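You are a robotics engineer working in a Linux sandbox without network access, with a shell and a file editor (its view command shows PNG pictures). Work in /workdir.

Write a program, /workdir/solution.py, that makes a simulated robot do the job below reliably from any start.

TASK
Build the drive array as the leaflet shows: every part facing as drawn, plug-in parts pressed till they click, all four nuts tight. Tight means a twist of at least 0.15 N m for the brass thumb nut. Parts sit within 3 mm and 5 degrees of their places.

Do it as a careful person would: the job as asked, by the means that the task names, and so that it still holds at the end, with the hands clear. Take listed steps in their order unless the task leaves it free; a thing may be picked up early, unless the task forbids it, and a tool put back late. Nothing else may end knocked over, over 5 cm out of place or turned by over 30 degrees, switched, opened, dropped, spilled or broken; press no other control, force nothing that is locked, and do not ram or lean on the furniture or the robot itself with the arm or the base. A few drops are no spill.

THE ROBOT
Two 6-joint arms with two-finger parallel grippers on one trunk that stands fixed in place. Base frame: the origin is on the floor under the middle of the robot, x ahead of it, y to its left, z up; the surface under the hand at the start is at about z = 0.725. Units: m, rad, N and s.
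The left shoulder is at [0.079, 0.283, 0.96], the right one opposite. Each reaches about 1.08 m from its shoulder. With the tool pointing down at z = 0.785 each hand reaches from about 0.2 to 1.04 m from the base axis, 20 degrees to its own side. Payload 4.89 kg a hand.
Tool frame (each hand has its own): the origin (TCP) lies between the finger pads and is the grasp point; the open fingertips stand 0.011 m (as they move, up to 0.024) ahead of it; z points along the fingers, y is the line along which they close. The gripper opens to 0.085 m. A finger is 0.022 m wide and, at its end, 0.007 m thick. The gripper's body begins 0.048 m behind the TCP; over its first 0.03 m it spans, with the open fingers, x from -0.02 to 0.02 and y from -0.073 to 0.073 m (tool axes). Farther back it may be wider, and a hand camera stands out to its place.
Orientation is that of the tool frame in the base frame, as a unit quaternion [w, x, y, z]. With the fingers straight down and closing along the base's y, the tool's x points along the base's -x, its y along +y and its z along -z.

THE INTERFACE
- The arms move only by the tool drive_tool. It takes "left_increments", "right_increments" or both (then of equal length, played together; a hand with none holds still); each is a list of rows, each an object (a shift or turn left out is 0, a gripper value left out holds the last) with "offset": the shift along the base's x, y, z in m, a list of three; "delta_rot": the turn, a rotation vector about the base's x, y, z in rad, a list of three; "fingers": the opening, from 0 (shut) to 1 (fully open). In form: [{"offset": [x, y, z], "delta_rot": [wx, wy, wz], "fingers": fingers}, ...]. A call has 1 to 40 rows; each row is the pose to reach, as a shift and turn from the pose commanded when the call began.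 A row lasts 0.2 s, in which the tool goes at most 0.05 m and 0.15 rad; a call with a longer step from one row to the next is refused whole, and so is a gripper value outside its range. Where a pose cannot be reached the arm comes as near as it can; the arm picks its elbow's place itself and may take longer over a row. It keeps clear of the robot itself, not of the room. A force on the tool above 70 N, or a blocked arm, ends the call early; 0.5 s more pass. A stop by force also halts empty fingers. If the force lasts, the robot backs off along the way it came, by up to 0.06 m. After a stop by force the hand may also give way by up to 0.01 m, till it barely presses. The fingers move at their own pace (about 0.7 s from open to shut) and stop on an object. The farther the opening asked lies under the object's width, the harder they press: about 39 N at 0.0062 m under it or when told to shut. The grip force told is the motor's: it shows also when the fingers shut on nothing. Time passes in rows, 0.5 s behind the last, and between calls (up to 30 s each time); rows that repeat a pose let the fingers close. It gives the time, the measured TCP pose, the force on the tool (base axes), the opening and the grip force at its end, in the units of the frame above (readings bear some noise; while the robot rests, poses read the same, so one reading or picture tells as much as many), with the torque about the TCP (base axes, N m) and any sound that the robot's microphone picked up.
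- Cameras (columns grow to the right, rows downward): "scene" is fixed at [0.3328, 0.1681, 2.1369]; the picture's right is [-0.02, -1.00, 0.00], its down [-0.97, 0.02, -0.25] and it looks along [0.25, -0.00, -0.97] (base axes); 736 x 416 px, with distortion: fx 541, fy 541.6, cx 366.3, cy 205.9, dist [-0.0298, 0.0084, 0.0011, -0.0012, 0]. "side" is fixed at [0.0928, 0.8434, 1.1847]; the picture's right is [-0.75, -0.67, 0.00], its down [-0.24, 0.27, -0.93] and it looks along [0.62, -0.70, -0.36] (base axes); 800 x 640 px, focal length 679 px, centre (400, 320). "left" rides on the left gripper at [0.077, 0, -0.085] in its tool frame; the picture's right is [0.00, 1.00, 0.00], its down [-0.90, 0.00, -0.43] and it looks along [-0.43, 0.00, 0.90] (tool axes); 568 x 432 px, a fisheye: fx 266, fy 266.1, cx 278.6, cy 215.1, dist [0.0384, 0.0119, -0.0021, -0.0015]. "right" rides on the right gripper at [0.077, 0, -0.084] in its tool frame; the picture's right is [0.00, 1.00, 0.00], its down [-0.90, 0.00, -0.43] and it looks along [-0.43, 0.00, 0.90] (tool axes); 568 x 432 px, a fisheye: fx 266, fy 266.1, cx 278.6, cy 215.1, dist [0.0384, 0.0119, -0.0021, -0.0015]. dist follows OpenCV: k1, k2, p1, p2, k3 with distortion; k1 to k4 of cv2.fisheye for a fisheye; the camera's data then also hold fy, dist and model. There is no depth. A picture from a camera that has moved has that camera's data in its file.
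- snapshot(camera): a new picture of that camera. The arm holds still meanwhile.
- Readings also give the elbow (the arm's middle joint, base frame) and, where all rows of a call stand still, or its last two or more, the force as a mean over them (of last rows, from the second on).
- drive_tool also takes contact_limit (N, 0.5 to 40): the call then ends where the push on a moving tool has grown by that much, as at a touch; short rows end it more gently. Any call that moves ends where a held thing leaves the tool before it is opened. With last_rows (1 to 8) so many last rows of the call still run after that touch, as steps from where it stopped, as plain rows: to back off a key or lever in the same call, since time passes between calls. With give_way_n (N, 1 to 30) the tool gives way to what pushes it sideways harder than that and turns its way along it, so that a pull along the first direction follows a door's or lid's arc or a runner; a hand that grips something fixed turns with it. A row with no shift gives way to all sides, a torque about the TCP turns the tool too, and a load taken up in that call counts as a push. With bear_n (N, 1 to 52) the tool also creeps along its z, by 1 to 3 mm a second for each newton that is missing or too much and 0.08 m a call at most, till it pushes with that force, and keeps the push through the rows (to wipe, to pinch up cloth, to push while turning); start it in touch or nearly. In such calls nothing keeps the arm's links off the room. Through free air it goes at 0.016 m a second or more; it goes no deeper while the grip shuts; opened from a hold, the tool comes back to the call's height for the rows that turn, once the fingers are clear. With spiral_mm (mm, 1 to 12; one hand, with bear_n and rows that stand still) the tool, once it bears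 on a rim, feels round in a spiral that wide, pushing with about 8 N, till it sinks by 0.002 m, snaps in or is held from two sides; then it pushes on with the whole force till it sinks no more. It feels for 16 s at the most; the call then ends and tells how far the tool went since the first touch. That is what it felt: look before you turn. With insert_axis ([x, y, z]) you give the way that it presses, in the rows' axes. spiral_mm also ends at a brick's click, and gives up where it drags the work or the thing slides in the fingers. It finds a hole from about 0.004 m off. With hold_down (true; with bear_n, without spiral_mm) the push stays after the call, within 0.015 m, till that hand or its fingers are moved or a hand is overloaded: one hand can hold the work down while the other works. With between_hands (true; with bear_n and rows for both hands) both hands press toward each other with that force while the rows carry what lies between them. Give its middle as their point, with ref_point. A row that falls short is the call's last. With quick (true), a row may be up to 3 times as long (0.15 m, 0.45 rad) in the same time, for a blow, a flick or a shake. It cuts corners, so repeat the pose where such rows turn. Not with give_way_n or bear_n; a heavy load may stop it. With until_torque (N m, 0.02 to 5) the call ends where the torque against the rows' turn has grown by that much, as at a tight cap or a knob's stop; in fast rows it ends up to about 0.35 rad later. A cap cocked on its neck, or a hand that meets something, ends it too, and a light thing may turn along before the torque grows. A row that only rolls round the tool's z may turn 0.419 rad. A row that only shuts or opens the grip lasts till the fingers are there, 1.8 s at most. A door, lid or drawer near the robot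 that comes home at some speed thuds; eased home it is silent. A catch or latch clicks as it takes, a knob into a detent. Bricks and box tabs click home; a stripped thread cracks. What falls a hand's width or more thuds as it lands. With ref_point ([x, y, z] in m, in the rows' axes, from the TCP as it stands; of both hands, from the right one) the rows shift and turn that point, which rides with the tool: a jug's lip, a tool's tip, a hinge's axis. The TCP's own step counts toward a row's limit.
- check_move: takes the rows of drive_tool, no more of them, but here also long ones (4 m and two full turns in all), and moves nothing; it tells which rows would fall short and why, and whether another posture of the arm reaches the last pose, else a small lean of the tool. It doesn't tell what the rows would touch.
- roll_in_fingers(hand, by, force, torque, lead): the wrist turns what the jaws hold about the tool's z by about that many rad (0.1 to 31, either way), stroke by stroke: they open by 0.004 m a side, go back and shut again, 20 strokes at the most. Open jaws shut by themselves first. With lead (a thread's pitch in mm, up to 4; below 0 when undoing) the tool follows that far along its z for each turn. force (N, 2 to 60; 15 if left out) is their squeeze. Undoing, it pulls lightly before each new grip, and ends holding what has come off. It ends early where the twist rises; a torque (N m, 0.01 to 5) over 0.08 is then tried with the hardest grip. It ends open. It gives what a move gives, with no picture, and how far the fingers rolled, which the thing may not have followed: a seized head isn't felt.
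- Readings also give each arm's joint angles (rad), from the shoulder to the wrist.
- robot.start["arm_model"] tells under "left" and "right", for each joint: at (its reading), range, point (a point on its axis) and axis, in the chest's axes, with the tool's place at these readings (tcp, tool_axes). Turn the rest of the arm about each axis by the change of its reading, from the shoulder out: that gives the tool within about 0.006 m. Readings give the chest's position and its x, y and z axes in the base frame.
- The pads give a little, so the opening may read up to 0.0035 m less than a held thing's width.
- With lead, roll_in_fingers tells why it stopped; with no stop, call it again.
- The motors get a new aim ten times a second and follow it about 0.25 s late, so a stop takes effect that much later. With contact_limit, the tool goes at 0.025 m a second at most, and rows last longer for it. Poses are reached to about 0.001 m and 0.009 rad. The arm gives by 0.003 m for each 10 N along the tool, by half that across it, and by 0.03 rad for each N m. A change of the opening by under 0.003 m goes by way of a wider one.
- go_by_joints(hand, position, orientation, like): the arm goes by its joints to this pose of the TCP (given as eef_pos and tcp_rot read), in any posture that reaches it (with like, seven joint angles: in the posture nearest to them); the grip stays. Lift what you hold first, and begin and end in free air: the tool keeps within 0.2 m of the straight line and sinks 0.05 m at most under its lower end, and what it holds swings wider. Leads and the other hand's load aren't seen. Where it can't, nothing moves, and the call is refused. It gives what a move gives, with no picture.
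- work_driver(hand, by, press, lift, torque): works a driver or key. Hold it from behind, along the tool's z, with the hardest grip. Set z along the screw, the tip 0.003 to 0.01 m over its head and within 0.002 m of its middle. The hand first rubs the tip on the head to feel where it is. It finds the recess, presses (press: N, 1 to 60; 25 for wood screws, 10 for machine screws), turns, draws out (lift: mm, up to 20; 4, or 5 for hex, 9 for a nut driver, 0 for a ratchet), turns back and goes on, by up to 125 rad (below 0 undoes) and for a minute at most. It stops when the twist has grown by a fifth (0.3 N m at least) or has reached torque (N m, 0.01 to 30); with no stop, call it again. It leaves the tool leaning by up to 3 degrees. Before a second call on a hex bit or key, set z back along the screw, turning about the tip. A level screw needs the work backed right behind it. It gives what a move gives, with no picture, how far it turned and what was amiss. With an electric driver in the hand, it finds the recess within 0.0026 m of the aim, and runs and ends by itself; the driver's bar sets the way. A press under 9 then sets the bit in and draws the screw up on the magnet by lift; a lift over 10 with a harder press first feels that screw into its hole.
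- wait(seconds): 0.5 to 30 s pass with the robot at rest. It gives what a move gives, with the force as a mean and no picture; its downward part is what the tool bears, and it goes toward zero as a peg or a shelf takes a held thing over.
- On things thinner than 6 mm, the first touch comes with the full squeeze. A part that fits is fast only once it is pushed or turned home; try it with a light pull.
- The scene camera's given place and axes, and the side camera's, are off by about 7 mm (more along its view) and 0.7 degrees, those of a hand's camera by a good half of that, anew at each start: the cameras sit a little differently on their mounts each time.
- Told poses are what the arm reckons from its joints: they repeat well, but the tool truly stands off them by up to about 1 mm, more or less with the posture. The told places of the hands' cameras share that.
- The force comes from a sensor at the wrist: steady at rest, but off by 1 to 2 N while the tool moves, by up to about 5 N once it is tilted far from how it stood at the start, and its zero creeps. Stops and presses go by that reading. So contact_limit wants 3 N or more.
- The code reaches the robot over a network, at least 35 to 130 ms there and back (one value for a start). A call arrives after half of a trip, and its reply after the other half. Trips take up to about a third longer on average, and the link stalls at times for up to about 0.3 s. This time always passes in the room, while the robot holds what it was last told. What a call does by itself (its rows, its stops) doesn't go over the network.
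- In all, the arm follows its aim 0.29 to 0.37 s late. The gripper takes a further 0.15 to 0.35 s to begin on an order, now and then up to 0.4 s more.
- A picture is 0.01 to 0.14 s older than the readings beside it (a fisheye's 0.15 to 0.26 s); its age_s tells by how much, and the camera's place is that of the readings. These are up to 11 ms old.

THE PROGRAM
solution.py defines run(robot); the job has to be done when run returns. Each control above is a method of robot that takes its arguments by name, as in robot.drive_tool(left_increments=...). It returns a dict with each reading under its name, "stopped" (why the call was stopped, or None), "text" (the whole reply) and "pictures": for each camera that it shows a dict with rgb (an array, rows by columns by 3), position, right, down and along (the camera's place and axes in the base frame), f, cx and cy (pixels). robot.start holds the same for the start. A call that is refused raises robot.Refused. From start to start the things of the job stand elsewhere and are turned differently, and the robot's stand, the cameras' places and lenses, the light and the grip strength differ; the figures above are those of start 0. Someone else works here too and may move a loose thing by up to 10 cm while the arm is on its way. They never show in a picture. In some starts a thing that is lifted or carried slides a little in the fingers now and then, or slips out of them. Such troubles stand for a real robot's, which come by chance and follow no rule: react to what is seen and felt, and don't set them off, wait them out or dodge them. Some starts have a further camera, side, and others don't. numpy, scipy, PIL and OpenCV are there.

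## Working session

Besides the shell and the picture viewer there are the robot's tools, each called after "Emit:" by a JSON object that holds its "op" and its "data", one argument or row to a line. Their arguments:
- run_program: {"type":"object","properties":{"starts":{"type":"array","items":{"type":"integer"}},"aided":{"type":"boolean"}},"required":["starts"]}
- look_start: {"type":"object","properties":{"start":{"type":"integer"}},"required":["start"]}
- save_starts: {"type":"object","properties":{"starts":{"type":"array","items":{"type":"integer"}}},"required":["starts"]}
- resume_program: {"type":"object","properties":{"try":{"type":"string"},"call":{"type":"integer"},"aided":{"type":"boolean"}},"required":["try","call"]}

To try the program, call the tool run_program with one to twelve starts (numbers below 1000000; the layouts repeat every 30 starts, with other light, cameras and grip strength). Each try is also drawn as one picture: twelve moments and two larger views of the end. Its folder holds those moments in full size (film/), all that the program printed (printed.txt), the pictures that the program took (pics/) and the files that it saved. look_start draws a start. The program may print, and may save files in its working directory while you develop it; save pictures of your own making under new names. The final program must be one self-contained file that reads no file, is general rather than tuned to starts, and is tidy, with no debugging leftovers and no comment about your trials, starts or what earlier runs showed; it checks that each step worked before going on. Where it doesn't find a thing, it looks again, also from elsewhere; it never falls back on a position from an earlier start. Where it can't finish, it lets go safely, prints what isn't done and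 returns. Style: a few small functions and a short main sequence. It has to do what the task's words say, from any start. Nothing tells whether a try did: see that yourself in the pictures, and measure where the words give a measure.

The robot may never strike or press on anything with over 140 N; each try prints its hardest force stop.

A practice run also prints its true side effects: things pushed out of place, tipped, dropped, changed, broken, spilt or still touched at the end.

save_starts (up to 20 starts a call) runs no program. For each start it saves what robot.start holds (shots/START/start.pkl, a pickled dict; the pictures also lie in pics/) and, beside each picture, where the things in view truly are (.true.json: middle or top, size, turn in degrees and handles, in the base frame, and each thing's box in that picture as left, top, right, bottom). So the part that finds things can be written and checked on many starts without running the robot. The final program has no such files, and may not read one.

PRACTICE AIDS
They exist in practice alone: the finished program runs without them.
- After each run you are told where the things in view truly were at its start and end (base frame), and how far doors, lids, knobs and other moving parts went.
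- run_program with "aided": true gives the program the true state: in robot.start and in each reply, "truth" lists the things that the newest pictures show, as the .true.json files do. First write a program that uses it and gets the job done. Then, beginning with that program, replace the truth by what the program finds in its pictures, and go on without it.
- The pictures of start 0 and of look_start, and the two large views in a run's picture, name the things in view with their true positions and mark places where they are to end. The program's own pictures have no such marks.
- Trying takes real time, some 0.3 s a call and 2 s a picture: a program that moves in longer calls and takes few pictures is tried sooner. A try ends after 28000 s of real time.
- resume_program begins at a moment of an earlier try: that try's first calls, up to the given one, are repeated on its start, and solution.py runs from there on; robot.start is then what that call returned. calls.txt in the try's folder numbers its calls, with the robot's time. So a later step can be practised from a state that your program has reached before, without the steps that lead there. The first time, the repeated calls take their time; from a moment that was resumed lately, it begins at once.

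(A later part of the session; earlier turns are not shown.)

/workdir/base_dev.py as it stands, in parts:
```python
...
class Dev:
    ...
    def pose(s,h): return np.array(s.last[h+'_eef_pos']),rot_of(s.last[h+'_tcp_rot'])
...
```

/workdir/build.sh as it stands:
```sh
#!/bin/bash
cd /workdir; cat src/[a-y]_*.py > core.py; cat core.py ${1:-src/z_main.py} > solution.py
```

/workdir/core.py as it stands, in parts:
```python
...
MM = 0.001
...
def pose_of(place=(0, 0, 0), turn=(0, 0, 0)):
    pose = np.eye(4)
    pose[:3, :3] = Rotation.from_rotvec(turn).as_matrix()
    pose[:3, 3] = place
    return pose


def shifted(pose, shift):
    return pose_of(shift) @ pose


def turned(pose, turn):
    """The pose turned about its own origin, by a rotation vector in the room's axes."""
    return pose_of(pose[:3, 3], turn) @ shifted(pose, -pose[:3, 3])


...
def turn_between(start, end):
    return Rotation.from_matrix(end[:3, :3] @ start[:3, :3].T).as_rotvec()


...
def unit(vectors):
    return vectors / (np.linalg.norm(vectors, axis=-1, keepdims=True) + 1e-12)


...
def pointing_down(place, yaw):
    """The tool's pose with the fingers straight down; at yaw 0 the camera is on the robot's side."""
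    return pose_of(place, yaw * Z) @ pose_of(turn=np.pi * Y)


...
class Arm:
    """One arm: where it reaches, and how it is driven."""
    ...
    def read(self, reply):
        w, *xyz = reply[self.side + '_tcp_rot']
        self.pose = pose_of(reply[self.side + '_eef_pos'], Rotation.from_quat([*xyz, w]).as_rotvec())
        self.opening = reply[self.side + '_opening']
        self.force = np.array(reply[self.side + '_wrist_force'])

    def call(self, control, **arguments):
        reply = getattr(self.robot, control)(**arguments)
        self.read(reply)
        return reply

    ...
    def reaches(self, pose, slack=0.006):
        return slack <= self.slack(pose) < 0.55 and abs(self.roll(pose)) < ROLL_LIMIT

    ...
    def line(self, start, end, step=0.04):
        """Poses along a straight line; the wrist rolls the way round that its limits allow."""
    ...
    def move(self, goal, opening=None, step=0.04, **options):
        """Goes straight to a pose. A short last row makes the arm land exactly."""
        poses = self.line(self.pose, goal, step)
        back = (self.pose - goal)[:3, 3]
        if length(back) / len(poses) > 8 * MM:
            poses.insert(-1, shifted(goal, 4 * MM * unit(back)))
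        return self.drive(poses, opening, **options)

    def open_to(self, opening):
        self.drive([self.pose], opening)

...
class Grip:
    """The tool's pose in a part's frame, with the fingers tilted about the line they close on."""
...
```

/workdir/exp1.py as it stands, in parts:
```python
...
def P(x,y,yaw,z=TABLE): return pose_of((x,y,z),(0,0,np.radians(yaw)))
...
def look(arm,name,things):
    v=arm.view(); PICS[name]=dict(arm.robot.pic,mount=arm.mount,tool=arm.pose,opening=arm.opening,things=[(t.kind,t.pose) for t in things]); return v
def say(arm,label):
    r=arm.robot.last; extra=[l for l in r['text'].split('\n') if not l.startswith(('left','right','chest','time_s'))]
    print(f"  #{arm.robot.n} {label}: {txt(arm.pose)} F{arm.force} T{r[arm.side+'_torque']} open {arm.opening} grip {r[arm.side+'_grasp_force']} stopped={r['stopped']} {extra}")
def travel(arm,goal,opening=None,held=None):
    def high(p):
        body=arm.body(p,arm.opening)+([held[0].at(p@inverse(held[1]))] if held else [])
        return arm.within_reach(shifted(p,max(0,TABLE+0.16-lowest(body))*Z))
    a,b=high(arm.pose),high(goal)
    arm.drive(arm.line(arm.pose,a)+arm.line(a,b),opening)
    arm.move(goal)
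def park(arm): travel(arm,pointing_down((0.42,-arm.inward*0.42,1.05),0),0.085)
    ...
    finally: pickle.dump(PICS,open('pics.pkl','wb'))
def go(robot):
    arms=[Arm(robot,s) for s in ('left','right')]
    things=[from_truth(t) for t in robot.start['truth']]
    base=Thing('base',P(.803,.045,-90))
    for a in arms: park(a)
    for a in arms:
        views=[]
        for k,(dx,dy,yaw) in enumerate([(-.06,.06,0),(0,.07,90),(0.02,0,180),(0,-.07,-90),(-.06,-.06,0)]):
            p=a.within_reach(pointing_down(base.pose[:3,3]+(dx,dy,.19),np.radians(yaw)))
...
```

Emit:
{"op": "run_program", "data": {
  "starts": [22],
  "aided": true
}}

```text
start 22: the program ran to its end; ended at 863 s after 436 calls; force stops 0; side effects: none; picture: runs/006_start22/film.png
truly, at the start (base frame, m): cooling fan middle [0.97, -0.285, 0.755], turned -146.0 degrees; cooling fan middle [0.853, -0.308, 0.76], turned -102.0 degrees; dust filter middle [0.9, -0.2, 0.761], turned -90.0 degrees; top plate middle [0.796, 0.339, 0.739], turned -115.0 degrees; backup battery middle [0.669, -0.019, 0.735], turned -137.0 degrees; memory module middle [0.784, -0.159, 0.748], turned -90.0 degrees; memory module middle [0.784, -0.241, 0.748], turned -90.0 degrees; copper heat sink middle [0.609, 0.152, 0.737], turned 95.0 degrees; boot stick middle [0.82, -0.242, 0.753], turned -90.0 degrees; controller card middle [0.818, -0.162, 0.76], turned -90.0 degrees; array drive middle [0.669, -0.153, 0.783], turned -68.0 degrees; array drive middle [0.679, -0.179, 0.783], turned -68.0 degrees; array drive middle [0.69, -0.205, 0.783], turned -68.0 degrees; array drive middle [0.7, -0.231, 0.783], turned -68.0 degrees; brass thumb nut middle [0.606, 0.223, 0.732], turned 85.0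 degrees; brass thumb nut middle [0.591, 0.348, 0.732], turned -163.0 degrees
truly, at the end (base frame, m): cooling fan middle [0.864, 0.116, 0.779], turned -90.0 degrees; cooling fan middle [0.865, 0.043, 0.79], turned -90.0 degrees; dust filter middle [0.748, 0.089, 0.777], turned -90.0 degrees; top plate middle [0.814, 0.05, 0.875], turned -90.0 degrees; backup battery middle [0.669, -0.019, 0.735], turned -137.0 degrees; memory module middle [0.811, -0.014, 0.771], turned -90.0 degrees; memory module middle [0.789, -0.014, 0.771], turned -90.0 degrees; copper heat sink middle [0.843, -0.016, 0.763], turned -89.0 degrees; boot stick middle [0.746, -0.014, 0.774], turned -90.0 degrees; controller card middle [0.764, -0.014, 0.784], turned -89.0 degrees; array drive middle [0.802, 0.104, 0.804], turned -90.0 degrees; array drive middle [0.802, 0.132, 0.803], turned -90.0 degrees; array drive middle [0.803, 0.076, 0.803], turned -90.0 degrees; array drive middle [0.803, 0.048, 0.803], turned -90.0 degrees; brass thumb nut middle [0.885, 0.156, 0.871], turned -114.0 degrees; brass thumb nut middle [0.739, -0.272, 0.735], turned 62.0 degrees
1 0.9 0. ] [-2.5  -0.88  0.42]
  seated [-0.2  0.9 -1. ] [0.   0.22 0.21] 0.78
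===== 15 nut left 0.0 [ 0.  -0.  28.3] [ -0.   0. 180.] (0.038, np.float64(0.005314535232466524)) (0.038, np.float64(0.005314535232466699)) call 409
  truth [591. 348. 725.] [-163.    0.    0.] seen [590.1 348.6 725. ] [-167.29    0.      0.  ] 0.77
  #416 down: [590.6 348.  753.8] [-1.6298e+02 -2.0000e-02 -1.7989e+02] F[ 0.3 -0.3  0.5] T[0.05, 0.04, -0.01] open 0.0384 grip 0.1 stopped=None []
  #417 shut: [590.6 347.6 753.1] [-162.98   -0.26  179.38] F[0.1 0.1 0.3] T[0.01, 0.03, 0.0] open 0.0221 grip 22.5 stopped=None []
  #419 lifted: [590.5 347.8 793.5] [-162.98   -0.26  179.38] F[ 0.   0.4 -0.2] T[-0.04, 0.02, -0.02] open 0.0221 grip 23.0 stopped=None []
  base [810.1  50.4 725. ] [-87.92   0.     0.  ] 0.49
  base [809.9  49.2 725. ] [-87.54   0.     0.  ] 0.42
  in hand [-0.8  0.3 -0.1] [-0.    0.04 -0.03] 0.41
  #425 over: [743.1 -59.2 907.1] [-8.7570e+01  8.0000e-02 -1.7992e+02] F[-0.3  0.2 -0.6] T[0.0, -0.04, -0.01] open 0.0221 grip 23.4 stopped=None []
  #426 touch: [743.7 -59.3 900.7] [-8.7570e+01  8.0000e-02 -1.7992e+02] F[0.1 0.  1.4] T[-0.03, 0.01, 0.0] open 0.0221 grip 23.1 stopped=stopped in row 5 (left hand): the force on the tool changed by as much as was asked; the commanded pose now lies on the row's line, as far along as the tool got ["stopped in row 5 (left hand): the force on the tool changed by as much as was asked; the commanded pose now lies on the row's line, as far along as the tool got"]
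      rel [-0.5  0.2  6.4] [-0.02  0.08  0.08]
  #428 rolled: [743.  -59.6 897.4] [-177.59   -0.23 -179.89] F[-0.6 -0.5  0.7] T[0.09, -0.1, 0.0] open 0.0 grip 19.4 stopped=the grip shut on nothing ['heard: thud', 'fingers rolled: 4.712', 'strokes: 2', 'stopped: the grip shut on nothing']
      rel [-0.1 -0.7  3.1] [-90.05  -0.23   0.11]
  #429 rolled: [743.  -59.6 897.5] [-177.59   -0.23 -179.89] F[-0.7 -0.4  0.4] T[0.08, -0.09, 0.0] open 0.0 grip 18.3 stopped=the jaws are shut, and hold nothing ['fingers rolled: 0.0', 'strokes: 0', 'stopped: the jaws are shut, and hold nothing']
      rel [-0.1 -0.7  3.2] [-90.05  -0.23   0.11]
  #430 rolled: [743.  -59.6 897.5] [-177.59   -0.23 -179.89] F[-0.7 -0.3  0.3] T[0.07, -0.09, 0.01] open 0.0 grip 18.8 stopped=the jaws are shut, and hold nothing ['fingers rolled: 0.0', 'strokes: 0', 'stopped: the jaws are shut, and hold nothing']
      rel [-0.1 -0.7  3.2] [-90.05  -0.23   0.11]
  seated [-0.  -0.2 -0.1] [-0.  0.  0.] 0.02
```

```bash
cd /workdir; cat > pp.sh <<'E'
#!/bin/bash
sed -e 's/np.float64//g' -e "s/stopped in row \([0-9]*\) ([a-z]* hand): the force on the tool changed by as much as was asked; the commanded pose now lies on the row's line, as far along as the tool got/CONTACT\1/g" -e 's/stopped=None//' -e 's/\[\]//' -e 's/  */ /g' $1
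E
chmod +x pp.sh; ./pp.sh runs/006_start22/printed.txt | grep -v -e lifted -e 'down:' -e 'over:' | cut -c1-190 | head -150
```

```text
miss [ 0.2 -1.1 1.4] [-0.12 -0.23 0.23]
miss [ 0.2 -0.1 -0.7] [-0.41 -0.4 0.08]
miss [-0. -0.4 0.1] [-0.23 0.11 0.11]
miss [0. 0.1 0. ] [ 0.32 -0.08 -0.24]
miss [-0.7 -0.6 0.3] [-0.23 0.23 0.23]
left [ 1.3 6. -2.3] [ 0.07 0.36 -0.29] [814.1 50.8 725. ] [-89.9 0. 0. ]
 #22 over table: [722.7 130.6 768.9] [-179.66 0.92 179.32] F[-1.1 1.8 17.7] T[0.26, -0.46, 0.06] open 0.0 grip 16.9 
 #23 table touch: [721.7 129.9 769. ] [-179.66 0.57 179.54] F[0.1 0.2 1.2] T[-0.02, 0.02, 0.01] open 0.0 grip 16.8 stopped=CONTACT3 ["CONTACT3"]
 #24 rest: [720.8 129.6 769.5] [-1.7966e+02 1.1000e-01 1.7989e+02] F[-0.8 -0.9 1.8] T[0.12, -0.09, 0.02] open 0.0 grip 16.7 
miss [ 0.5 -0.9 -0.1] [ 0. -0.11 -0.46]
miss [-0.4 -0.6 -0.3] [-0.08 -0.08 0.08]
miss [ 0.2 -0.2 0.1] [ 0.11 0. -0.34]
miss [0.2 0.3 0. ] [-0.16 -0.24 0.24]
miss [0.9 0. 0.4] [ 0. -0.11 0. ]
right [2.4 2.4 6.5] [ 0.19 0.06 -0.18] [814.8 50.4 725. ] [-89.78 0. 0. ]
 #44 over table: [ 660.1 -350.2 760. ] [ 1.8e+02 -1.1e-01 1.8e+02] F[0.3 0.5 0.5] T[-0.06, 0.03, 0.02] open 0.0 grip 17.7 
 #45 table touch: [ 660.1 -350.4 748.8] [ 1.8e+02 -1.1e-01 1.8e+02] F[-0.2 0.1 0.6] T[0.02, 0.0, 0.02] open 0.0 grip 17.0 stopped=CONTACT14 ["CONTACT14"]
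 #46 rest: [ 660.1 -350.4 748.8] [ 1.8e+02 -1.1e-01 1.8e+02] F[-0.2 0. 0. ] T[0.0, -0.01, 0.02] open 0.0 grip 17.2 
NO PLAN battery
===== 1 memory module right 0.0 [-0. 0. 42.4] [180. 0. 180.] (0.011, (0.001881180863964077)) (0.02, (0.008141841068008505)) call 48
 truth [ 784. -159. 733.] [-90. 0. 0.] seen [ 786.7 -164.2 733. ] [-89.64 0. 0. ] 0.42
 #56 shut: [ 783.9 -158.7 775.1] [ 8.9840e+01 -1.6000e-01 -1.7984e+02] F[-0.4 -0.3 0.6] T[0.01, -0.04, 0.03] open 0.0045 grip 20.2 
 base [815.4 50.6 725. ] [-89.8 0. 0. ] 0.78
 base [814.6 50.5 725. ] [-89.78 0. 0. ] 0.67
 in hand [ 0.7 -0. 0.1] [-0.13 -0.06 -0.1 ] 0.77
 #65 touch: [810. -13.3 802.8] [ 9.0000e+01 8.0000e-02 -1.7992e+02] F[ 0.3 0.3 -0.1] T[0.0, -0.05, 0.07] open 0.0045 grip 20.0 stopped=CONTACT6 ["CONTACT6"]
 rel [-0.2 0.3 12.8] [-0.22 -0.08 -0.08]
 #66 press: [810.6 -13.3 799.2] [ 8.9840e+01 8.0000e-02 -1.7992e+02] F[-1.2 -0.4 5.9] T[-0.05, 0.07, 0.03] open 0.0045 grip 19.5 
 rel [-0.2 0.9 9.2] [-0.39 -0.08 -0.08]
 #67 press: [810.7 -13.3 797.1] [ 8.9840e+01 8.0000e-02 -1.7992e+02] F[0. 0. 0.8] T[-0.05, 0.02, 0.05] open 0.0045 grip 19.8 stopped=CONTACT8 ["CONTACT8"]
 rel [-0.2 1. 7.1] [-0.39 -0.08 -0.08]
 #68 press: [810.7 -13.3 797.1] [8.984e+01 1.600e-01 1.800e+02] F[ 0.9 -0.1 0.6] T[-0.02, -0.02, 0.04] open 0.0045 grip 19.5 stopped=CONTACT7 ["CONTACT7"]
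 rel [-0.1 1. 7.1] [-0.39 -0.16 0. ]
 #69 eased: [810.7 -13.3 797.1] [8.984e+01 1.600e-01 1.800e+02] F[ 1. -0.2 0.2] T[-0.02, 0.03, 0.03] open 0.0045 grip 20.0 
 rel [-0.1 1. 7.1] [-0.39 -0.16 0. ]
 seated [-0. 0.4 0.7] [-0.16 -0.01 0.05] 0.77
===== 2 memory module right 0.1 [10. 0. 42.4] [180. 0. 180.] (0.015, (0.003061652431670378)) (0.011, (0.0014999999999999562)) call 73
 truth [ 784. -241. 733.] [-90. 0. 0.] seen [ 786.6 -241.2 733. ] [-89.48 0. 0. ] 0.37
 #81 shut: [ 784.3 -251.3 775.3] [9.0e+01 1.6e-01 1.8e+02] F[0.1 0.5 0.5] T[-0.07, 0.03, 0.01] open 0.0045 grip 19.5 
 base [815. 50.3 725. ] [-89.81 0. 0. ] 0.78
 base [814.5 50.1 725. ] [-89.87 0. 0. ] 0.61
 in hand [-2.3 -0.2 0.2] [ 0.59 0.05 -0.55] 0.86
 #90 touch: [789.3 -24.6 803.5] [ 9.0000e+01 -8.0000e-02 1.7992e+02] F[ 0.6 -0.3 -0.5] T[-0.04, 0.0, 0.01] open 0.0045 grip 20.0 stopped=CONTACT6 ["CONTACT6"]
 rel [ 0.6 0.9 13.5] [-0.13 0.08 0.08]
 #91 press: [788.9 -24.7 799.4] [ 8.9920e+01 -1.6000e-01 1.7968e+02] F[ 1.6 -1.5 4.9] T[0.0, -0.1, 0.0] open 0.0045 grip 19.8 
 rel [0.6 0.7 9.4] [-0.21 0.16 0.32]
 #92 press: [789.2 -24.7 797.9] [ 90. -0.24 179.92] F[ 0.2 -0.2 1. ] T[0.01, -0.07, 0.01] open 0.0045 grip 19.9 stopped=CONTACT7 ["CONTACT7"]
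 rel [0.5 0.8 8. ] [-0.13 0.24 0.08]
 #93 press: [789.2 -24.7 797.9] [ 90. -0.24 179.92] F[ 0.3 -0.8 0.8] T[0.06, -0.03, -0.01] open 0.0045 grip 20.0 stopped=CONTACT6 ["CONTACT6"]
 rel [0.5 0.8 8. ] [-0.13 0.24 0.08]
 #94 eased: [789.2 -24.7 797.9] [ 90. -0.24 179.92] F[ 0.4 -0.1 0.2] T[-0.01, -0.03, -0.01] open 0.0045 grip 19.5 
 rel [0.5 0.8 8. ] [-0.13 0.24 0.08]
 seated [0. 0.6 0.9] [-0.11 0.01 0.15] 0.78
===== 3 heat sink right 0.06 [-0. -6. 35.7] [-90. 0. 180.] (0.056, (0.015693824012020928)) (0.056, (0.006200000000000001)) call 98
 truth [609. 152. 725.] [95. 0. 0.] seen [608.1 151. 725. ] [95.67 0. 0. ] 0.56
 #107 shut: [615.2 152.9 760.8] [ 4.47 0.22 -179.88] F[0.5 0. 0.5] T[-0.02, 0.05, 0.0] open 0.04 grip 23.1 
 base [814.5 50.4 725. ] [-89.71 0. 0. ] 0.79
 base [814.7 50.2 725. ] [-89.84 0. 0. ] 0.58
 in hand [ 0. -1.4 0.4] [-0.37 -0.05 0.09] 0.34
 #117 touch: [836.7 -16.3 787. ] [-1.7966e+02 1.1000e-01 -1.8000e+02] F[-0.7 0.3 -1.1] T[-0.1, -0.05, 0.06] open 0.04 grip 23.1 stopped=CONTACT6 ['heard: snap', "CONTACT6"]
 rel [ 0.4 -0.1 0.3] [ 0.18 -0. 0.11]
 #118 press: [836.7 -16.3 787. ] [-1.7954e+02 1.1000e-01 -1.8000e+02] F[-0.4 0.3 0.4] T[-0.08, -0.03, 0.07] open 0.04 grip 23.3 stopped=CONTACT8 ["CONTACT8"]
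 rel [ 0.4 -0.1 0.3] [ 0.3 -0. 0.11]
 #119 press: [836.7 -16.3 787. ] [-1.7954e+02 1.1000e-01 -1.8000e+02] F[-0.2 0.7 0.6] T[-0.13, -0.05, 0.06] open 0.04 grip 22.6 stopped=CONTACT7 ["CONTACT7"]
 rel [ 0.4 -0.1 0.3] [ 0.3 -0. 0.11]
 #120 press: [836.7 -16.3 787. ] [-1.7954e+02 1.1000e-01 -1.8000e+02] F[0.6 0.3 0.5] T[-0.08, 0.04, 0.07] open 0.04 grip 22.7 stopped=CONTACT7 ["CONTACT7"]
 rel [ 0.4 -0.1 0.3] [ 0.3 -0. 0.11]
 #121 eased: [836.7 -16.3 787. ] [-1.7954e+02 1.1000e-01 -1.8000e+02] F[-0.1 0.1 0.3] T[-0.04, -0.04, 0.07] open 0.04 grip 22.9 
 rel [ 0.4 -0.1 0.3] [ 0.3 -0. 0.11]
 seated [-0.1 -1.4 3.6] [ 0.7 -0.04 0.11] 0.77
===== 4 boot stick right 0.0 [-0. 0. 51.5] [180. 0. 180.] (0.024, 0.02) (0.024, (0.005074864071174634)) call 125
 truth [ 820. -242. 733.] [-90. 0. 0.] seen [ 820.1 -238.7 733. ] [-93.9 0. 0. ] 0.35
 #133 shut: [ 820.4 -242.4 784.9] [ 8.9600e+01 8.0000e-02 -1.7992e+02] F[0.8 0.3 0.7] T[-0.06, 0.12, 0.01] open 0.008 grip 23.3 
 base [815.2 50.5 725. ] [-89.84 0. 0. ] 0.75
 base [814.5 50.9 725. ] [-89.82 0. 0. ] 0.54
 in hand [ 0.1 0.3 -0.2] [-0.01 0.16 0.04] 0.61
 #142 touch: [745.5 -13.3 811.4] [ 90.16 -0.41 179.92] F[0.1 0.3 1.6] T[0.0, -0.01, -0.01] open 0.008 grip 22.9 stopped=CONTACT5 ["CONTACT5"]
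 rel [-0.4 0.5 12.3] [-0.02 0.41 0.08]
 #143 press: [745.8 -13.2 811.4] [ 90.16 -0.41 179.92] F[-0.4 0.1 1.5] T[0.01, -0.05, 0.0] open 0.008 grip 23.1 stopped=CONTACT7 ["CONTACT7"]
 rel [-0.5 0.8 12.3] [-0.02 0.41 0.08]
 #144 press: [745.5 -13. 811.3] [ 90.16 -0.41 179.92] F[0.4 0.5 2. ] T[-0.07, 0.05, 0.01] open 0.008 grip 22.7 stopped=CONTACT7 ["CONTACT7"]
 rel [-0.7 0.5 12.2] [-0.02 0.41 0.08]
 #145 press: [745.9 -13.8 805.5] [ 90.49 0. 180. ] F[ 1. -2.5 8. ] T[-0.15, -0.06, 0.01] open 0.008 grip 23.0 
 rel [0.5 0.8 6.4] [0.31 0. 0. ]
 #146 eased: [745.9 -13.9 805.5] [ 90.49 -0.24 179.92] F[ 2.5 -0.2 3.1] T[-0.07, -0.15, 0.0] open 0.008 grip 22.7 
 rel [0.3 0.9 6.4] [0.31 0.24 0.08]
 seated [ 3.1 -0.3 0.7] [ 0.27 0.31 -0.26] 0.87
===== 5 controller card right 0.4 [15.2 0. 65.8] [ -0. -11.46 180. ] (0.0176, 0.02) (0.0126, (0.004600000000000109)) call 150
 truth [ 821.7 -162. 733. ] [-90. 0. 0.] seen [ 820.4 -156.2 733. ] [-88.47 0. 0. ] 0.31
 #159 shut: [ 821.9 -177.6 799. ] [ -89.7 -11.52 -179.7 ] F[0.3 0. 0.1] T[0.01, 0.06, 0.02] open 0.0016 grip 16.5 
 base [814.2 50.7 725. ] [-89.64 0. 0. ] 0.82
 base [814.2 50.2 725. ] [-89.55 0. 0. ] 0.55
 in hand [ 0.3 -0.6 0.1] [-0.04 -0.01 -0.17] 0.69
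 #168 touch: [767.4 -29.5 831.4] [ -89.7 -11.62 -179.79] F[ 0.5 0.2 -1.3] T[0.0, 0.03, -0.01] open 0.0016 grip 16.4 stopped=CONTACT7 ["CONTACT7"]
 rel [ 0.3 0.1 18. ] [-0.1 -0.16 0.21]
 #169 press: [767.7 -29.6 826.6] [ -89.28 -11.37 -179.91] F[ 1.3 -1.3 3.7] T[0.05, -0.04, -0.05] open 0.0016 grip 16.5 
 rel [ 0.1 0.2 13.2] [0.3 0.09 0.09]
 #170 press: [768.2 -29.9 822.4] [ -89.27 -11.28 -179.99] F[ 0.8 -0.6 1.1] T[-0.01, 0.04, -0.01] open 0.0016 grip 16.6 stopped=CONTACT9 ["CONTACT9"]
 rel [0.4 0.6 9. ] [0.29 0.18 0.01]
 #171 press: [767.9 -29.9 822.5] [ -89.38 -11.28 -179.65] F[ 1.2 -0.5 0.7] T[0.06, 0.04, -0.02] open 0.0016 grip 16.5 stopped=CONTACT7 ["CONTACT7"]
 rel [0.3 0.7 9.1] [0.24 0.18 0.34]
 #172 eased: [767.9 -29.9 822.5] [ -89.38 -11.28 -179.65] F[ 0.7 -0.2 0.1] T[0.0, 0.01, -0.02] open 0.0016 grip 16.6 
 rel [0.3 0.7 9.1] [0.24 0.18 0.34]
 seated [ 0.1 0.1 -0. ] [-0.06 0.02 -0.08] 0.57
===== 6 fan right 0.4 [-0. -7.4 57.6] [ 90. -22.92 180. ] (0.076, 0.02) (0.076, (0.007137213247806511)) call 176
 truth [ 970. -285. 725.] [-146. 0. 0.] seen [ 969.2 -283.9 725. ] [-145.58 0. 0. ] 0.98
 #184 shut: [ 966. -278.6 782.6] [-55.92 -22.8 179.83] F[ 1. -0.1 -0.2] T[0.03, 0.11, -0.02] open 0.0602 grip 22.8 
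 base [814.1 49.4 725. ] [-90.13 0. 0. ] 0.7
 base [813.8 49.9 725. ] [-90.14 0. 0. ] 0.79
 in hand [ 0.2 -1.9 -1.5] [ 0.32 -0.17 -0.32] 0.75
 #193 touch: [856.7 115. 811.6] [ -0.27 -23.18 -179.83] F[ 1.6 0.3 -0.3] T[-0.03, 0.08, -0.03] open 0.0602 grip 22.8 stopped=CONTACT11 ["CONTACT11"]
 rel [-0.3 0.4 6.4] [-0.06 0.16 0.26]
 #194 press: [857. 115.4 806.4] [-7.0000e-02 -2.2840e+01 1.7978e+02] F[1. 1. 3.3] T[-0.06, 0.15, -0.02] open 0.0602 grip 22.8 
 rel [-0.4 0.4 1.2] [-0.01 -0.2 -0.07]
 #195 press: [856.8 115.4 806.4] [ -0.19 -23.07 179.81] F[0.8 0.5 1.5] T[-0.01, 0.09, 0.02] open 0.0602 grip 22.4 stopped=CONTACT8 ["CONTACT8"]
 rel [-0.4 0.4 1.2] [-0.13 -0.18 0.15]
 #196 press: [856.8 115.4 806.4] [ -0.22 -23.07 179.93] F[1.8 0.9 1.5] T[-0.03, 0.1, 0.01] open 0.0602 grip 23.1 stopped=CONTACT8 ["CONTACT8"]
 rel [-0.5 0.4 1.2] [-0.1 -0.07 0.15]
 #197 eased: [856.8 115.4 806.4] [ -0.22 -23.07 179.93] F[1.3 0.6 1.2] T[-0.04, 0.07, 0.0] open 0.0602 grip 22.6 
 rel [-0.5 0.4 1.2] [-0.1 -0.07 0.15]
 seated [-1.1 -0.9 1.1] [ 0.09 -0.1 -0.45] 0.48
===== 7 fan right 0.4 [ 9.5 0. 68.5] [180. -22.92 180. ] (0.031, 0.02) (0.026, (0.0030000000000000573)) call 201
 truth [ 853. -308. 725.] [-102. 0. 0.] seen [ 852.4 -313.1 725. ] [-102.23 0. 0. ] 0.59
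 #211 shut: [ 851.4 -317.6 793.6] [ 78.13 -22.86 -179.83] F[0. 0.2 0.6] T[-0.1, -0.01, -0.02] open 0.0154 grip 22.6 
 base [814.7 49.2 725. ] [-90.02 0. 0. ] 0.72
 base [814.6 49.4 725. ] [-89.92 0. 0. ] 0.75
 in hand [-0.5 0.1 0. ] [ 0.08 -0.09 -0.02] 0.52
 #220 touch: [865.4 37. 834.1] [ 89.95 -23.08 -179.74] F[-0.1 0.2 1.4] T[-0.1, -0.11, -0.04] open 0.0147 grip 23.0 stopped=CONTACT8 ["CONTACT8"]
 rel [-0.2 0.5 18. ] [-0.03 0.16 -0.24]
 #221 press: [865.2 36.9 833.9] [ 90.1 -23.26 179.9 ] F[-0.2 0.4 1.2] T[-0.14, -0.07, -0.05] open 0.0147 grip 22.3 stopped=CONTACT8 ["CONTACT8"]
 rel [-0.3 0.7 17.8] [-0.01 0.34 0.1 ]
 #222 press: [865.3 36.9 834.1] [ 90. -23. -180.] F[-0.4 0. 1.9] T[-0.14, -0.09, -0.05] open 0.0147 grip 22.6 stopped=CONTACT7 ["CONTACT7"]
 rel [-0. 0.7 18. ] [-0.08 0.08 -0. ]
 #223 press: [865.3 36.9 833.8] [ 90.09 -23.33 179.98] F[0. 0.3 2.5] T[-0.01, -0.08, -0.04] open 0.0147 grip 23.0 stopped=CONTACT8 ["CONTACT8"]
 rel [-0.4 0.7 17.7] [0. 0.42 0.02]
 #224 eased: [864.9 37. 834.1] [ 90.19 -22.92 179.88] F[0.8 0.5 1.1] T[-0.12, -0.11, -0.03] open 0.0147 grip 23.0 
 rel [-0. 0.4 18. ] [0.07 0. 0.11]
 seated [0. 0.1 0.2] [-0.02 -0.02 -0.01] 0.5
===== 8 dust filter right 0.0 [ 0. -0. 65.4] [ -0. 0. 180.] (0.022, 0.02) (0.013000000000000001, (0.0016000000000000927)) call 228
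 truth [ 900. -200. 733.] [-90. 0. 0.] seen [ 907.6 -191.5 733. ] [-89.62 0. 0. ] 0.48
 #237 shut: [ 900.3 -199.9 798.4] [-9.0160e+01 8.0000e-02 -1.7976e+02] F[0.2 0. 0.7] T[-0.01, 0.04, 0.01] open 0.0061 grip 22.0 
 base [815.9 50.3 725. ] [-89.4 0. 0. ] 0.65
 base [815. 50.3 725. ] [-89.84 0. 0. ] 0.57
 in hand [-0.3 -0.4 0.5] [-0.11 -0.75 -0.38] 1.0
 #246 touch: [749. 88.6 837.8] [-89.6 -0. 180. ] F[ 0.5 -0.3 -0.4] T[0.02, 0.03, -0.01] open 0.0061 grip 21.7 stopped=CONTACT6 ["CONTACT6"]
 rel [-0.3 0.2 24.8] [ 0.24 -0. -0. ]
 #247 press: [749.2 88.6 830. ] [-89.6 -0. 180. ] F[-0.2 0.3 0.4] T[-0.09, -0.04, 0.01] open 0.0061 grip 21.9 
 rel [-0.3 0.4 17. ] [ 0.24 -0. -0. ]
 #248 press: [749.1 88.3 821.4] [-89.6 -0. 180. ] F[ 0.2 -0.1 -0.1] T[0.02, 0.03, 0.01] open 0.0061 grip 22.0 
 rel [0. 0.3 8.4] [ 0.24 -0. -0. ]
```

View /workdir/runs/006_start22/film.png

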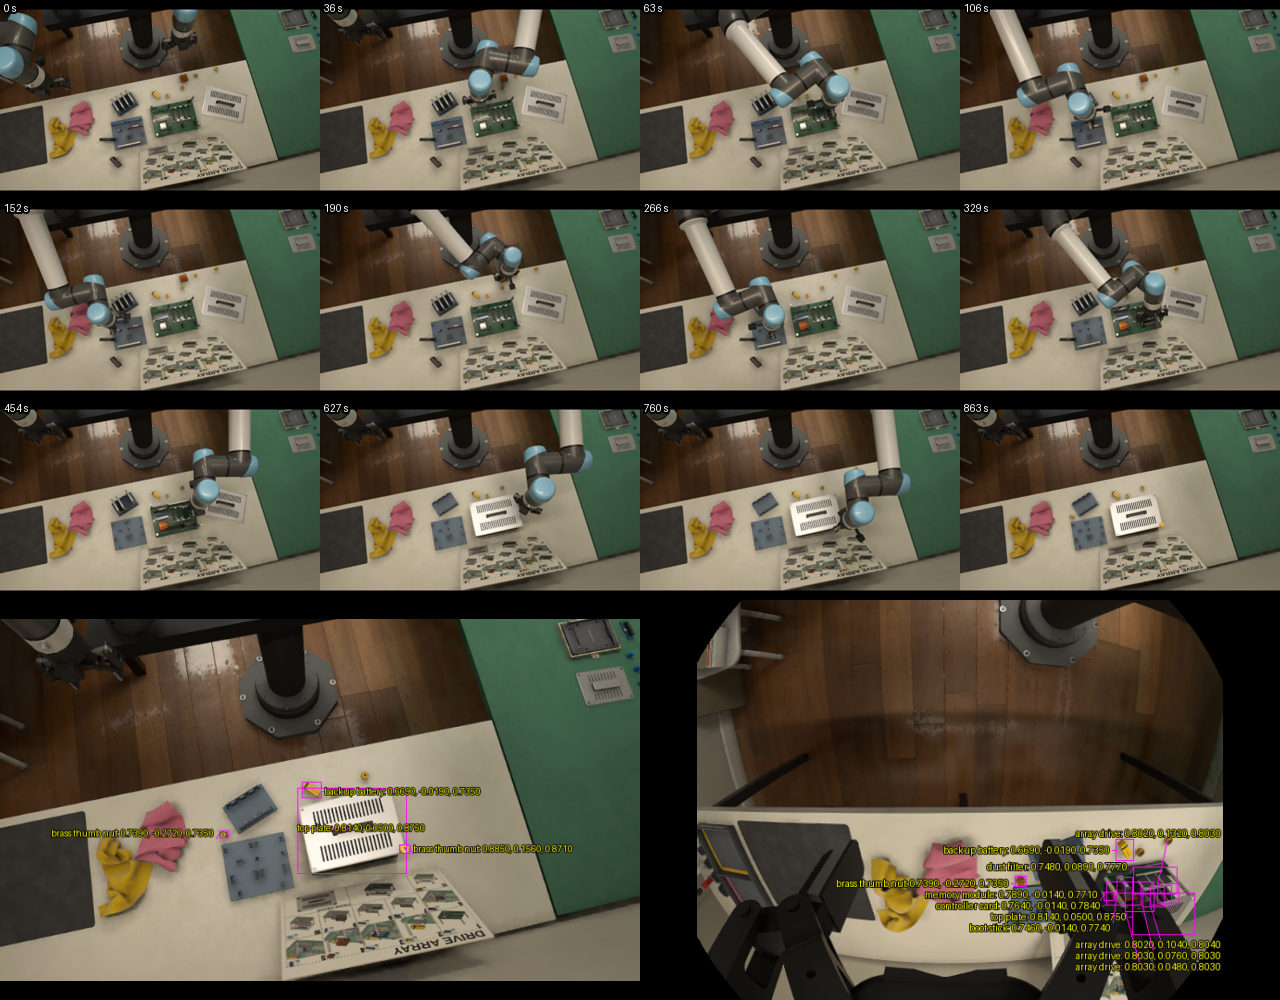

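```bash
cd /workdir; ./pp.sh runs/006_start22/printed.txt | grep -v -e lifted -e 'down:' -e 'over:' -e eased | sed -e 's/: \[[^]]*\] \[[^]]*\]//' -e 's/T\[[^]]*\]//' -e 's/\["CONTACT[0-9]*"\]//' | cut -c1-230 | tail -n +143 | head -100; ls runs/006_start22; sed -n 60,70p runs/006_start22/calls.txt | cut -c1-200;  tail -32 runs/006_start22/calls.txt | cut -c1-200
```

```text
 rel [0. 0.3 8.4] [ 0.24 -0. -0. ]
 #249 press F[-0.2 -0.2 1.9]  open 0.0061 grip 21.7 
 rel [-0.4 0.3 1.6] [0.24 0.16 0. ]
 rel [-0.2 0.3 1.6] [ 0.16 -0. -0. ]
 seated [ 0.2 -0.5 3. ] [ 0.25 -0.53 -0.3 ] 1.0
===== 9 drive left 0.0 [ -0. -0. 102.5] [-90. 0. 180.] (0.0165, (0.002502846152895668)) (0.025500000000000002, 0.02) call 254
 truth [ 679. -179. 733.] [-68. 0. 0.] seen [ 683.7 -185. 733. ] [-66.63 0. 0. ] 0.34
 #264 shut F[ 0.1 -0.1 0.3]  open 0.0096 grip 23.0 
 base [814.2 50.9 725. ] [-89.9 0. 0. ] 0.76
 base [814.5 50.4 725. ] [-89.95 0. 0. ] 0.69
 in hand [-1. 1.6 -0. ] [ 0.06 0.28 -0.57] 0.99
 #273 touch F[-1.8 1.8 -0.5]  open 0.0096 grip 23.5 stopped=CONTACT17 ['heard: snap', "CONTACT17"]
 rel [ 0.1 -0.6 5.2] [ 0.07 -0.11 -0.11]
 #274 press F[-1.5 0.4 0.7]  open 0.0096 grip 23.1 stopped=CONTACT7 
 rel [ 0.1 -0.6 5.2] [ 0.07 -0.11 -0.11]
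 #275 press F[-0.6 -0.3 0.9]  open 0.0096 grip 22.4 stopped=CONTACT5 
 rel [ 0.1 -0.6 5.2] [ 0.07 -0.11 -0.11]
 #276 press F[-0.9 0.4 1.4]  open 0.0096 grip 22.8 stopped=CONTACT6 
 rel [ 0.1 -0.5 5.2] [ 0.07 -0.11 -0.11]
 rel [ 0.1 -0.5 5.2] [ 0.07 -0.11 -0.11]
 seated [-0.7 0.9 0. ] [ 0.08 -0.03 -0.14] 0.72
===== 10 drive left 0.0 [ -0. -0. 102.5] [-90. 0. 180.] (0.025500000000000002, (0.016457425374371275)) (0.0165, (0.0026500000000000065)) call 281
 truth [ 669. -153. 733.] [-68. 0. 0.] seen [ 672.9 -159.1 733. ] [-66.14 0. 0. ] 0.28
 #289 shut F[-0.2 0.3 0.8]  open 0.0096 grip 22.7 
 base [814.2 50.7 725. ] [-89.88 0. 0. ] 0.75
 base [814.4 50.5 725. ] [-89.81 0. 0. ] 0.72
 in hand [-0.9 0.7 -0.2] [-0.14 0.18 -0.36] 0.99
 #298 touch F[ 1. 0.3 -0.9]  open 0.0096 grip 23.0 stopped=CONTACT5 
 rel [-0.3 0.1 40.2] [-0.19 0.11 -0.11]
 #299 press F[2.8 0.2 0.5]  open 0.0096 grip 22.4 
 rel [-0.1 -0.1 33.4] [-0.18 -0.34 -0.11]
 #300 press F[ 3.2 -0.4 0.7]  open 0.0096 grip 22.5 
 rel [-0.1 0.1 25.4] [-0.19 -0.34 -0. ]
 #301 press F[3.5 0.9 0.8]  open 0.0096 grip 22.7 
 rel [ 0.1 -0. 17.4] [-0.18 -0.23 -0.11]
 rel [ 0.2 -0.1 17.3] [-0.18 -0.23 -0.11]
 seated [-0.7 1. 0.2] [-0.02 0.04 -0.22] 0.7
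===== 11 drive left 0.0 [ -0. -0. 102.5] [-90. 0. 180.] (0.0165, (0.002502846152895668)) (0.0165, (0.0026499999999999996)) call 306
 truth [ 690. -205. 733.] [-68. 0. 0.] seen [ 693. -212.3 733. ] [-65.14 0. 0. ] 0.29
 #314 shut F[-0.1 0.3 0.4]  open 0.0096 grip 22.8 
 base [814.1 50.5 725. ] [-89.83 0. 0. ] 0.76
 base [814.2 50.7 725. ] [-89.89 0. 0. ] 0.7
 in hand [-0.8 1.3 -0. ] [-0.13 0.2 -0.31] 0.99
 #323 touch F[ 1.1 -0.1 -1.1]  open 0.0096 grip 23.1 stopped=CONTACT18 ['heard: snap', "CONTACT18"]
 rel [-0.3 0.1 5.5] [-0.11 0.23 -0.23]
 #324 press F[ 0.8 -0.1 0.1]  open 0.0096 grip 22.7 stopped=CONTACT8 
 rel [-0.3 0.1 5.5] [-0.11 0.23 -0.23]
 #325 press F[1.1 0.2 0.6]  open 0.0096 grip 22.3 stopped=CONTACT7 
 rel [-0.3 0.1 5.5] [-0.11 0.23 -0.23]
 #326 press F[0.1 0.4 1.3]  open 0.0096 grip 22.7 stopped=CONTACT8 
 rel [-0.3 0.1 5.5] [-0.11 0.23 -0.23]
 rel [-0.3 0.1 5.5] [-0.11 0.23 -0.23]
 seated [-0.5 0.9 -0.1] [ 0.05 -0.07 -0.27] 0.68
===== 12 drive left 0.2 [ -0. -4.9 102. ] [ 90. -11.46 180. ] (0.025500000000000002, 0.02) (0.0165, (0.0026500000000000065)) call 331
 truth [ 700. -231. 733.] [-68. 0. 0.] seen [ 706.7 -226. 733. ] [-67.79 0. 0. ] 0.37
 #340 shut F[-0.3 -0.4 0.7]  open 0.0096 grip 23.5 
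 base [813.7 51.3 725. ] [-89.97 0. 0. ] 0.71
 base [813.6 51. 725. ] [-89.77 0. 0. ] 0.67
 in hand [ 0.2 -1.8 0.1] [-0.18 -0.49 -0.18] 0.15
 #349 touch F[ 4. -1.6 0. ]  open 0.0096 grip 22.5 stopped=CONTACT17 ['heard: snap', "CONTACT17"]
 rel [0.7 0.6 5.8] [-0.02 -0.25 -0.1 ]
 #350 press F[ 4.2 -0.6 1.5]  open 0.0096 grip 23.6 stopped=CONTACT7 
 rel [0.7 0.8 5.8] [-0.02 -0.25 0.02]
 #351 press F[ 5. -1.3 1.3]  open 0.0096 grip 22.4 stopped=CONTACT7 
 rel [0.7 0.8 5.8] [-0.02 -0.25 0.02]
 #352 press F[ 4.5 -0.8 1.7]  open 0.0096 grip 22.9 stopped=CONTACT7 
 rel [0.8 0.8 5.8] [ 0.09 -0.26 0.02]
 rel [0.8 0.8 5.8] [ 0.09 -0.26 0.02]
 seated [-0.6 -1.2 -0.1] [-0.3 0.13 0.26] 0.24
===== 13 top plate left 0.0 [-0. 0. 38.5] [180. 0. 180.] (0.028, (0.0146014142649439)) (0.028, 0.02) call 357
 truth [796. 339. 725.] [-115. 0. 0.] seen [795.1 338.2 725. ] [-115.32 0. 0. ] 0.82
 #365 shut F[-0.2 0.3 1.1]  open 0.0141 grip 22.5 
 base [813.6 51. 725. ] [-89.77 0. 0. ] 0.0
 base [813.6 51. 725. ] [-89.77 0. 0. ] 0.0
 in hand [-0.1 -0. 1.3] [-0.06 0.17 -0.09] 0.86
 #374 touch F[ 0.1 0.7 -2. ]  open 0.0141 grip 22.7 stopped=CONTACT8 
 rel [ 0.6 0.2 -1.9] [-0.07 -0.16 -0. ]
 #375 press F[ 0.7 -1.1 -2.3]  open 0.0141 grip 22.8 stopped=CONTACT6 
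 rel [-0.2 0.3 -1.9] [ 0.09 -0.16 -0. ]
 #376 press F[ 0.3 0. -1.9]  open 0.0141 grip 23.0 stopped=CONTACT6 
 rel [-0.1 0.3 -2. ] [ 0.09 -0.16 -0. ]
 #377 press F[ 0. 0. -0.9]  open 0.0141 grip 23.5 stopped=CONTACT6 
 rel [-0.2 0.3 -2. ] [0.09 0. 0. ]
 rel [-0.2 0.3 -1.9] [0.09 0. 0. ]
 seated [ 0.3 0.2 -0.4] [ 0.01 0.11 -0.06] 0.88
===== 14 nut left 0.0 [-0. 0. 28.3] [180. 0. 180.] (0.038, (0.005314535232466524)) (0.038, (0.005314535232466699)) call 382
 truth [606. 223. 725.] [85. 0. 0.] seen [604.8 223.7 725. ] [80.7 0. 0. ] 0.87
 #391 shut F[0. 0.5 0.5]  open 0.0221 grip 22.7 
 base [820.5 53.3 725. ] [-88.85 0. 0. ] 0.33
 base [818. 49.7 725. ] [-90.2 0. 0. ] 0.36
 in hand [ 2.6 0.1 -2.7] [0. 0.19 0.47] 0.72
 #401 touch F[ 3.2 -1.3 -1.5]  open 0.0221 grip 22.6 stopped=CONTACT5 
 rel [0.2 1. 4.2] [ 0.17 -0.33 0.32]
 #403 rolled F[-0.7 -0.1 1. ]  open 0.0326 grip 0.1 ['fingers rolled: 16.93', 'strokes: 6']
 rel [0.3 0.6 2.9] [-69.38 -0.09 -0.13]
 #404 rolled F[-0.3 -0.2 -0.2]  open 0.0339 grip 0.1 ['fingers rolled: 15.708', 'strokes: 6']
 rel [0.5 0.8 0.7] [-6.936e+01 -5.000e-02 9.200e-01]
 #405 rolled F[0.3 0.2 0.1]  open 0.0336 grip 0.0 stopped=the twist at the wrist rose to the torque asked for ['fingers rolled: 5.568', 'strokes: 4', 'stopped: the twist at the wrist rose to the torque asked for']
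 rel [0.1 0.9 0. ] [-2.5 -0.88 0.42]
 seated [-0.2 0.9 -1. ] [0. 0.22 0.21] 0.78
calls.txt
film
film.png
pics
pics.pkl
printed.txt
solution.py
60 119.8 s drive_tool
61 119.9 s snapshot
62 121.8 s drive_tool
63 121.9 s snapshot
64 123.2 s drive_tool
65 125.0 s drive_tool
66 127.6 s drive_tool
67 129.8 s drive_tool
68 131.8 s drive_tool
69 132.6 s drive_tool
70 133.9 s drive_tool
405 796.0 s roll_in_fingers
406 797.1 s drive_tool
407 799.0 s drive_tool
408 800.7 s drive_tool
409 800.8 s snapshot
410 805.3 s drive_tool
411 806.6 s drive_tool
412 806.8 s snapshot
413 808.1 s drive_tool
414 808.2 s snapshot
415 809.5 s drive_tool
416 811.9 s drive_tool
417 813.3 s drive_tool
418 813.5 s snapshot
419 815.4 s drive_tool
420 819.7 s drive_tool
421 821.5 s drive_tool
422 821.6 s snapshot
423 823.2 s drive_tool
424 823.3 s snapshot
425 824.8 s drive_tool
426 826.4 s drive_tool
427 826.5 s snapshot
428 848.9 s roll_in_fingers
429 851.1 s roll_in_fingers
430 853.3 s roll_in_fingers
431 854.8 s drive_tool
432 856.7 s drive_tool
433 858.2 s drive_tool
434 858.3 s snapshot
435 862.2 s drive_tool
436 863.2 s drive_tool
```

```bash
cd /workdir; python - <<'E'
s=open('exp1.py').read()
head=s[:s.index('def go(robot):')]
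open('exp_head.py','w').write(head)
E
cat exp_head.py - > exp2.py <<'E'
def go(robot):
    a=Arm(robot,'right')
    for lim in (12,16,22,30,38):
        a.move(shifted(a.pose,-.016*Z),step=.001,contact_limit=lim); say(a,f'press {lim}')
    a.move(shifted(a.pose,.003*Z),step=.001); say(a,'pull')
    a.move(shifted(a.pose,-.003*Z),step=.001); say(a,'back')
    a.open_to(.015); a.move(shifted(a.pose,.14*Z))
    # dead band, with the commanded pose tracked
    a.move(pointing_down((.7,-.1,.95),0))
    aim=a.pose.copy(); rng=np.random.default_rng(0)
    def go_to(poses,label):
        nonlocal aim
        rows=[{'offset':(p-aim)[:3,3].tolist(),'delta_rot':turn_between(aim,p).tolist()} for p in poses]
        a.call('drive_tool',right_increments=rows); aim=poses[-1]
        print(label,((a.pose-aim)[:3,3]*1000).round(1),np.degrees(turn_between(aim,a.pose)).round(2))
    for last in (0,2,4,8,16):
        for k in range(4):
            d=unit(rng.normal(size=3)); g=shifted(aim,.05*d); ps=a.line(aim,g,.03)
            if last: ps.insert(-1,shifted(g,-last*MM*d))
            go_to(ps,f'last {last}')
    go_to([aim]*3,'hold'); go_to([aim]*3,'hold')
    for k in range(4): go_to([shifted(aim,.004*Z),shifted(aim,.002*Z),aim],'bob')
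    for k in range(4): go_to([turned(aim,.03*Z),aim],'wiggle')
    for k in range(6): go_to([shifted(aim,.0005*X)],'creep')
    for k in range(6): go_to([shifted(aim,.0005*Y-.003*Z)],'creep with z')
    # drag
    base=P(.8143,.0505,-89.85)
    g=base@pose_of((-.012,-.0463,0))@Grip(0,9,52,0,0,0).pose
    if not a.reaches(g): g=base@pose_of((-.012,-.0463,0))@Grip(0,9,52,0,0,np.pi).pose
    travel(a,shifted(g,.03*Z),.022); a.move(g,contact_limit=5); say(a,'down'); a.open_to(0); say(a,'shut')
    for k in range(4):
        a.move(shifted(g,np.array([-.01,.011,0])*(k+1)),step=.004); say(a,'drag')
    a.open_to(.022); say(a,'open'); a.move(shifted(a.pose,.12*Z)); look(a,'after',[])
    park(a)
E
./build.sh exp2.py
```

```text
(no output)
```

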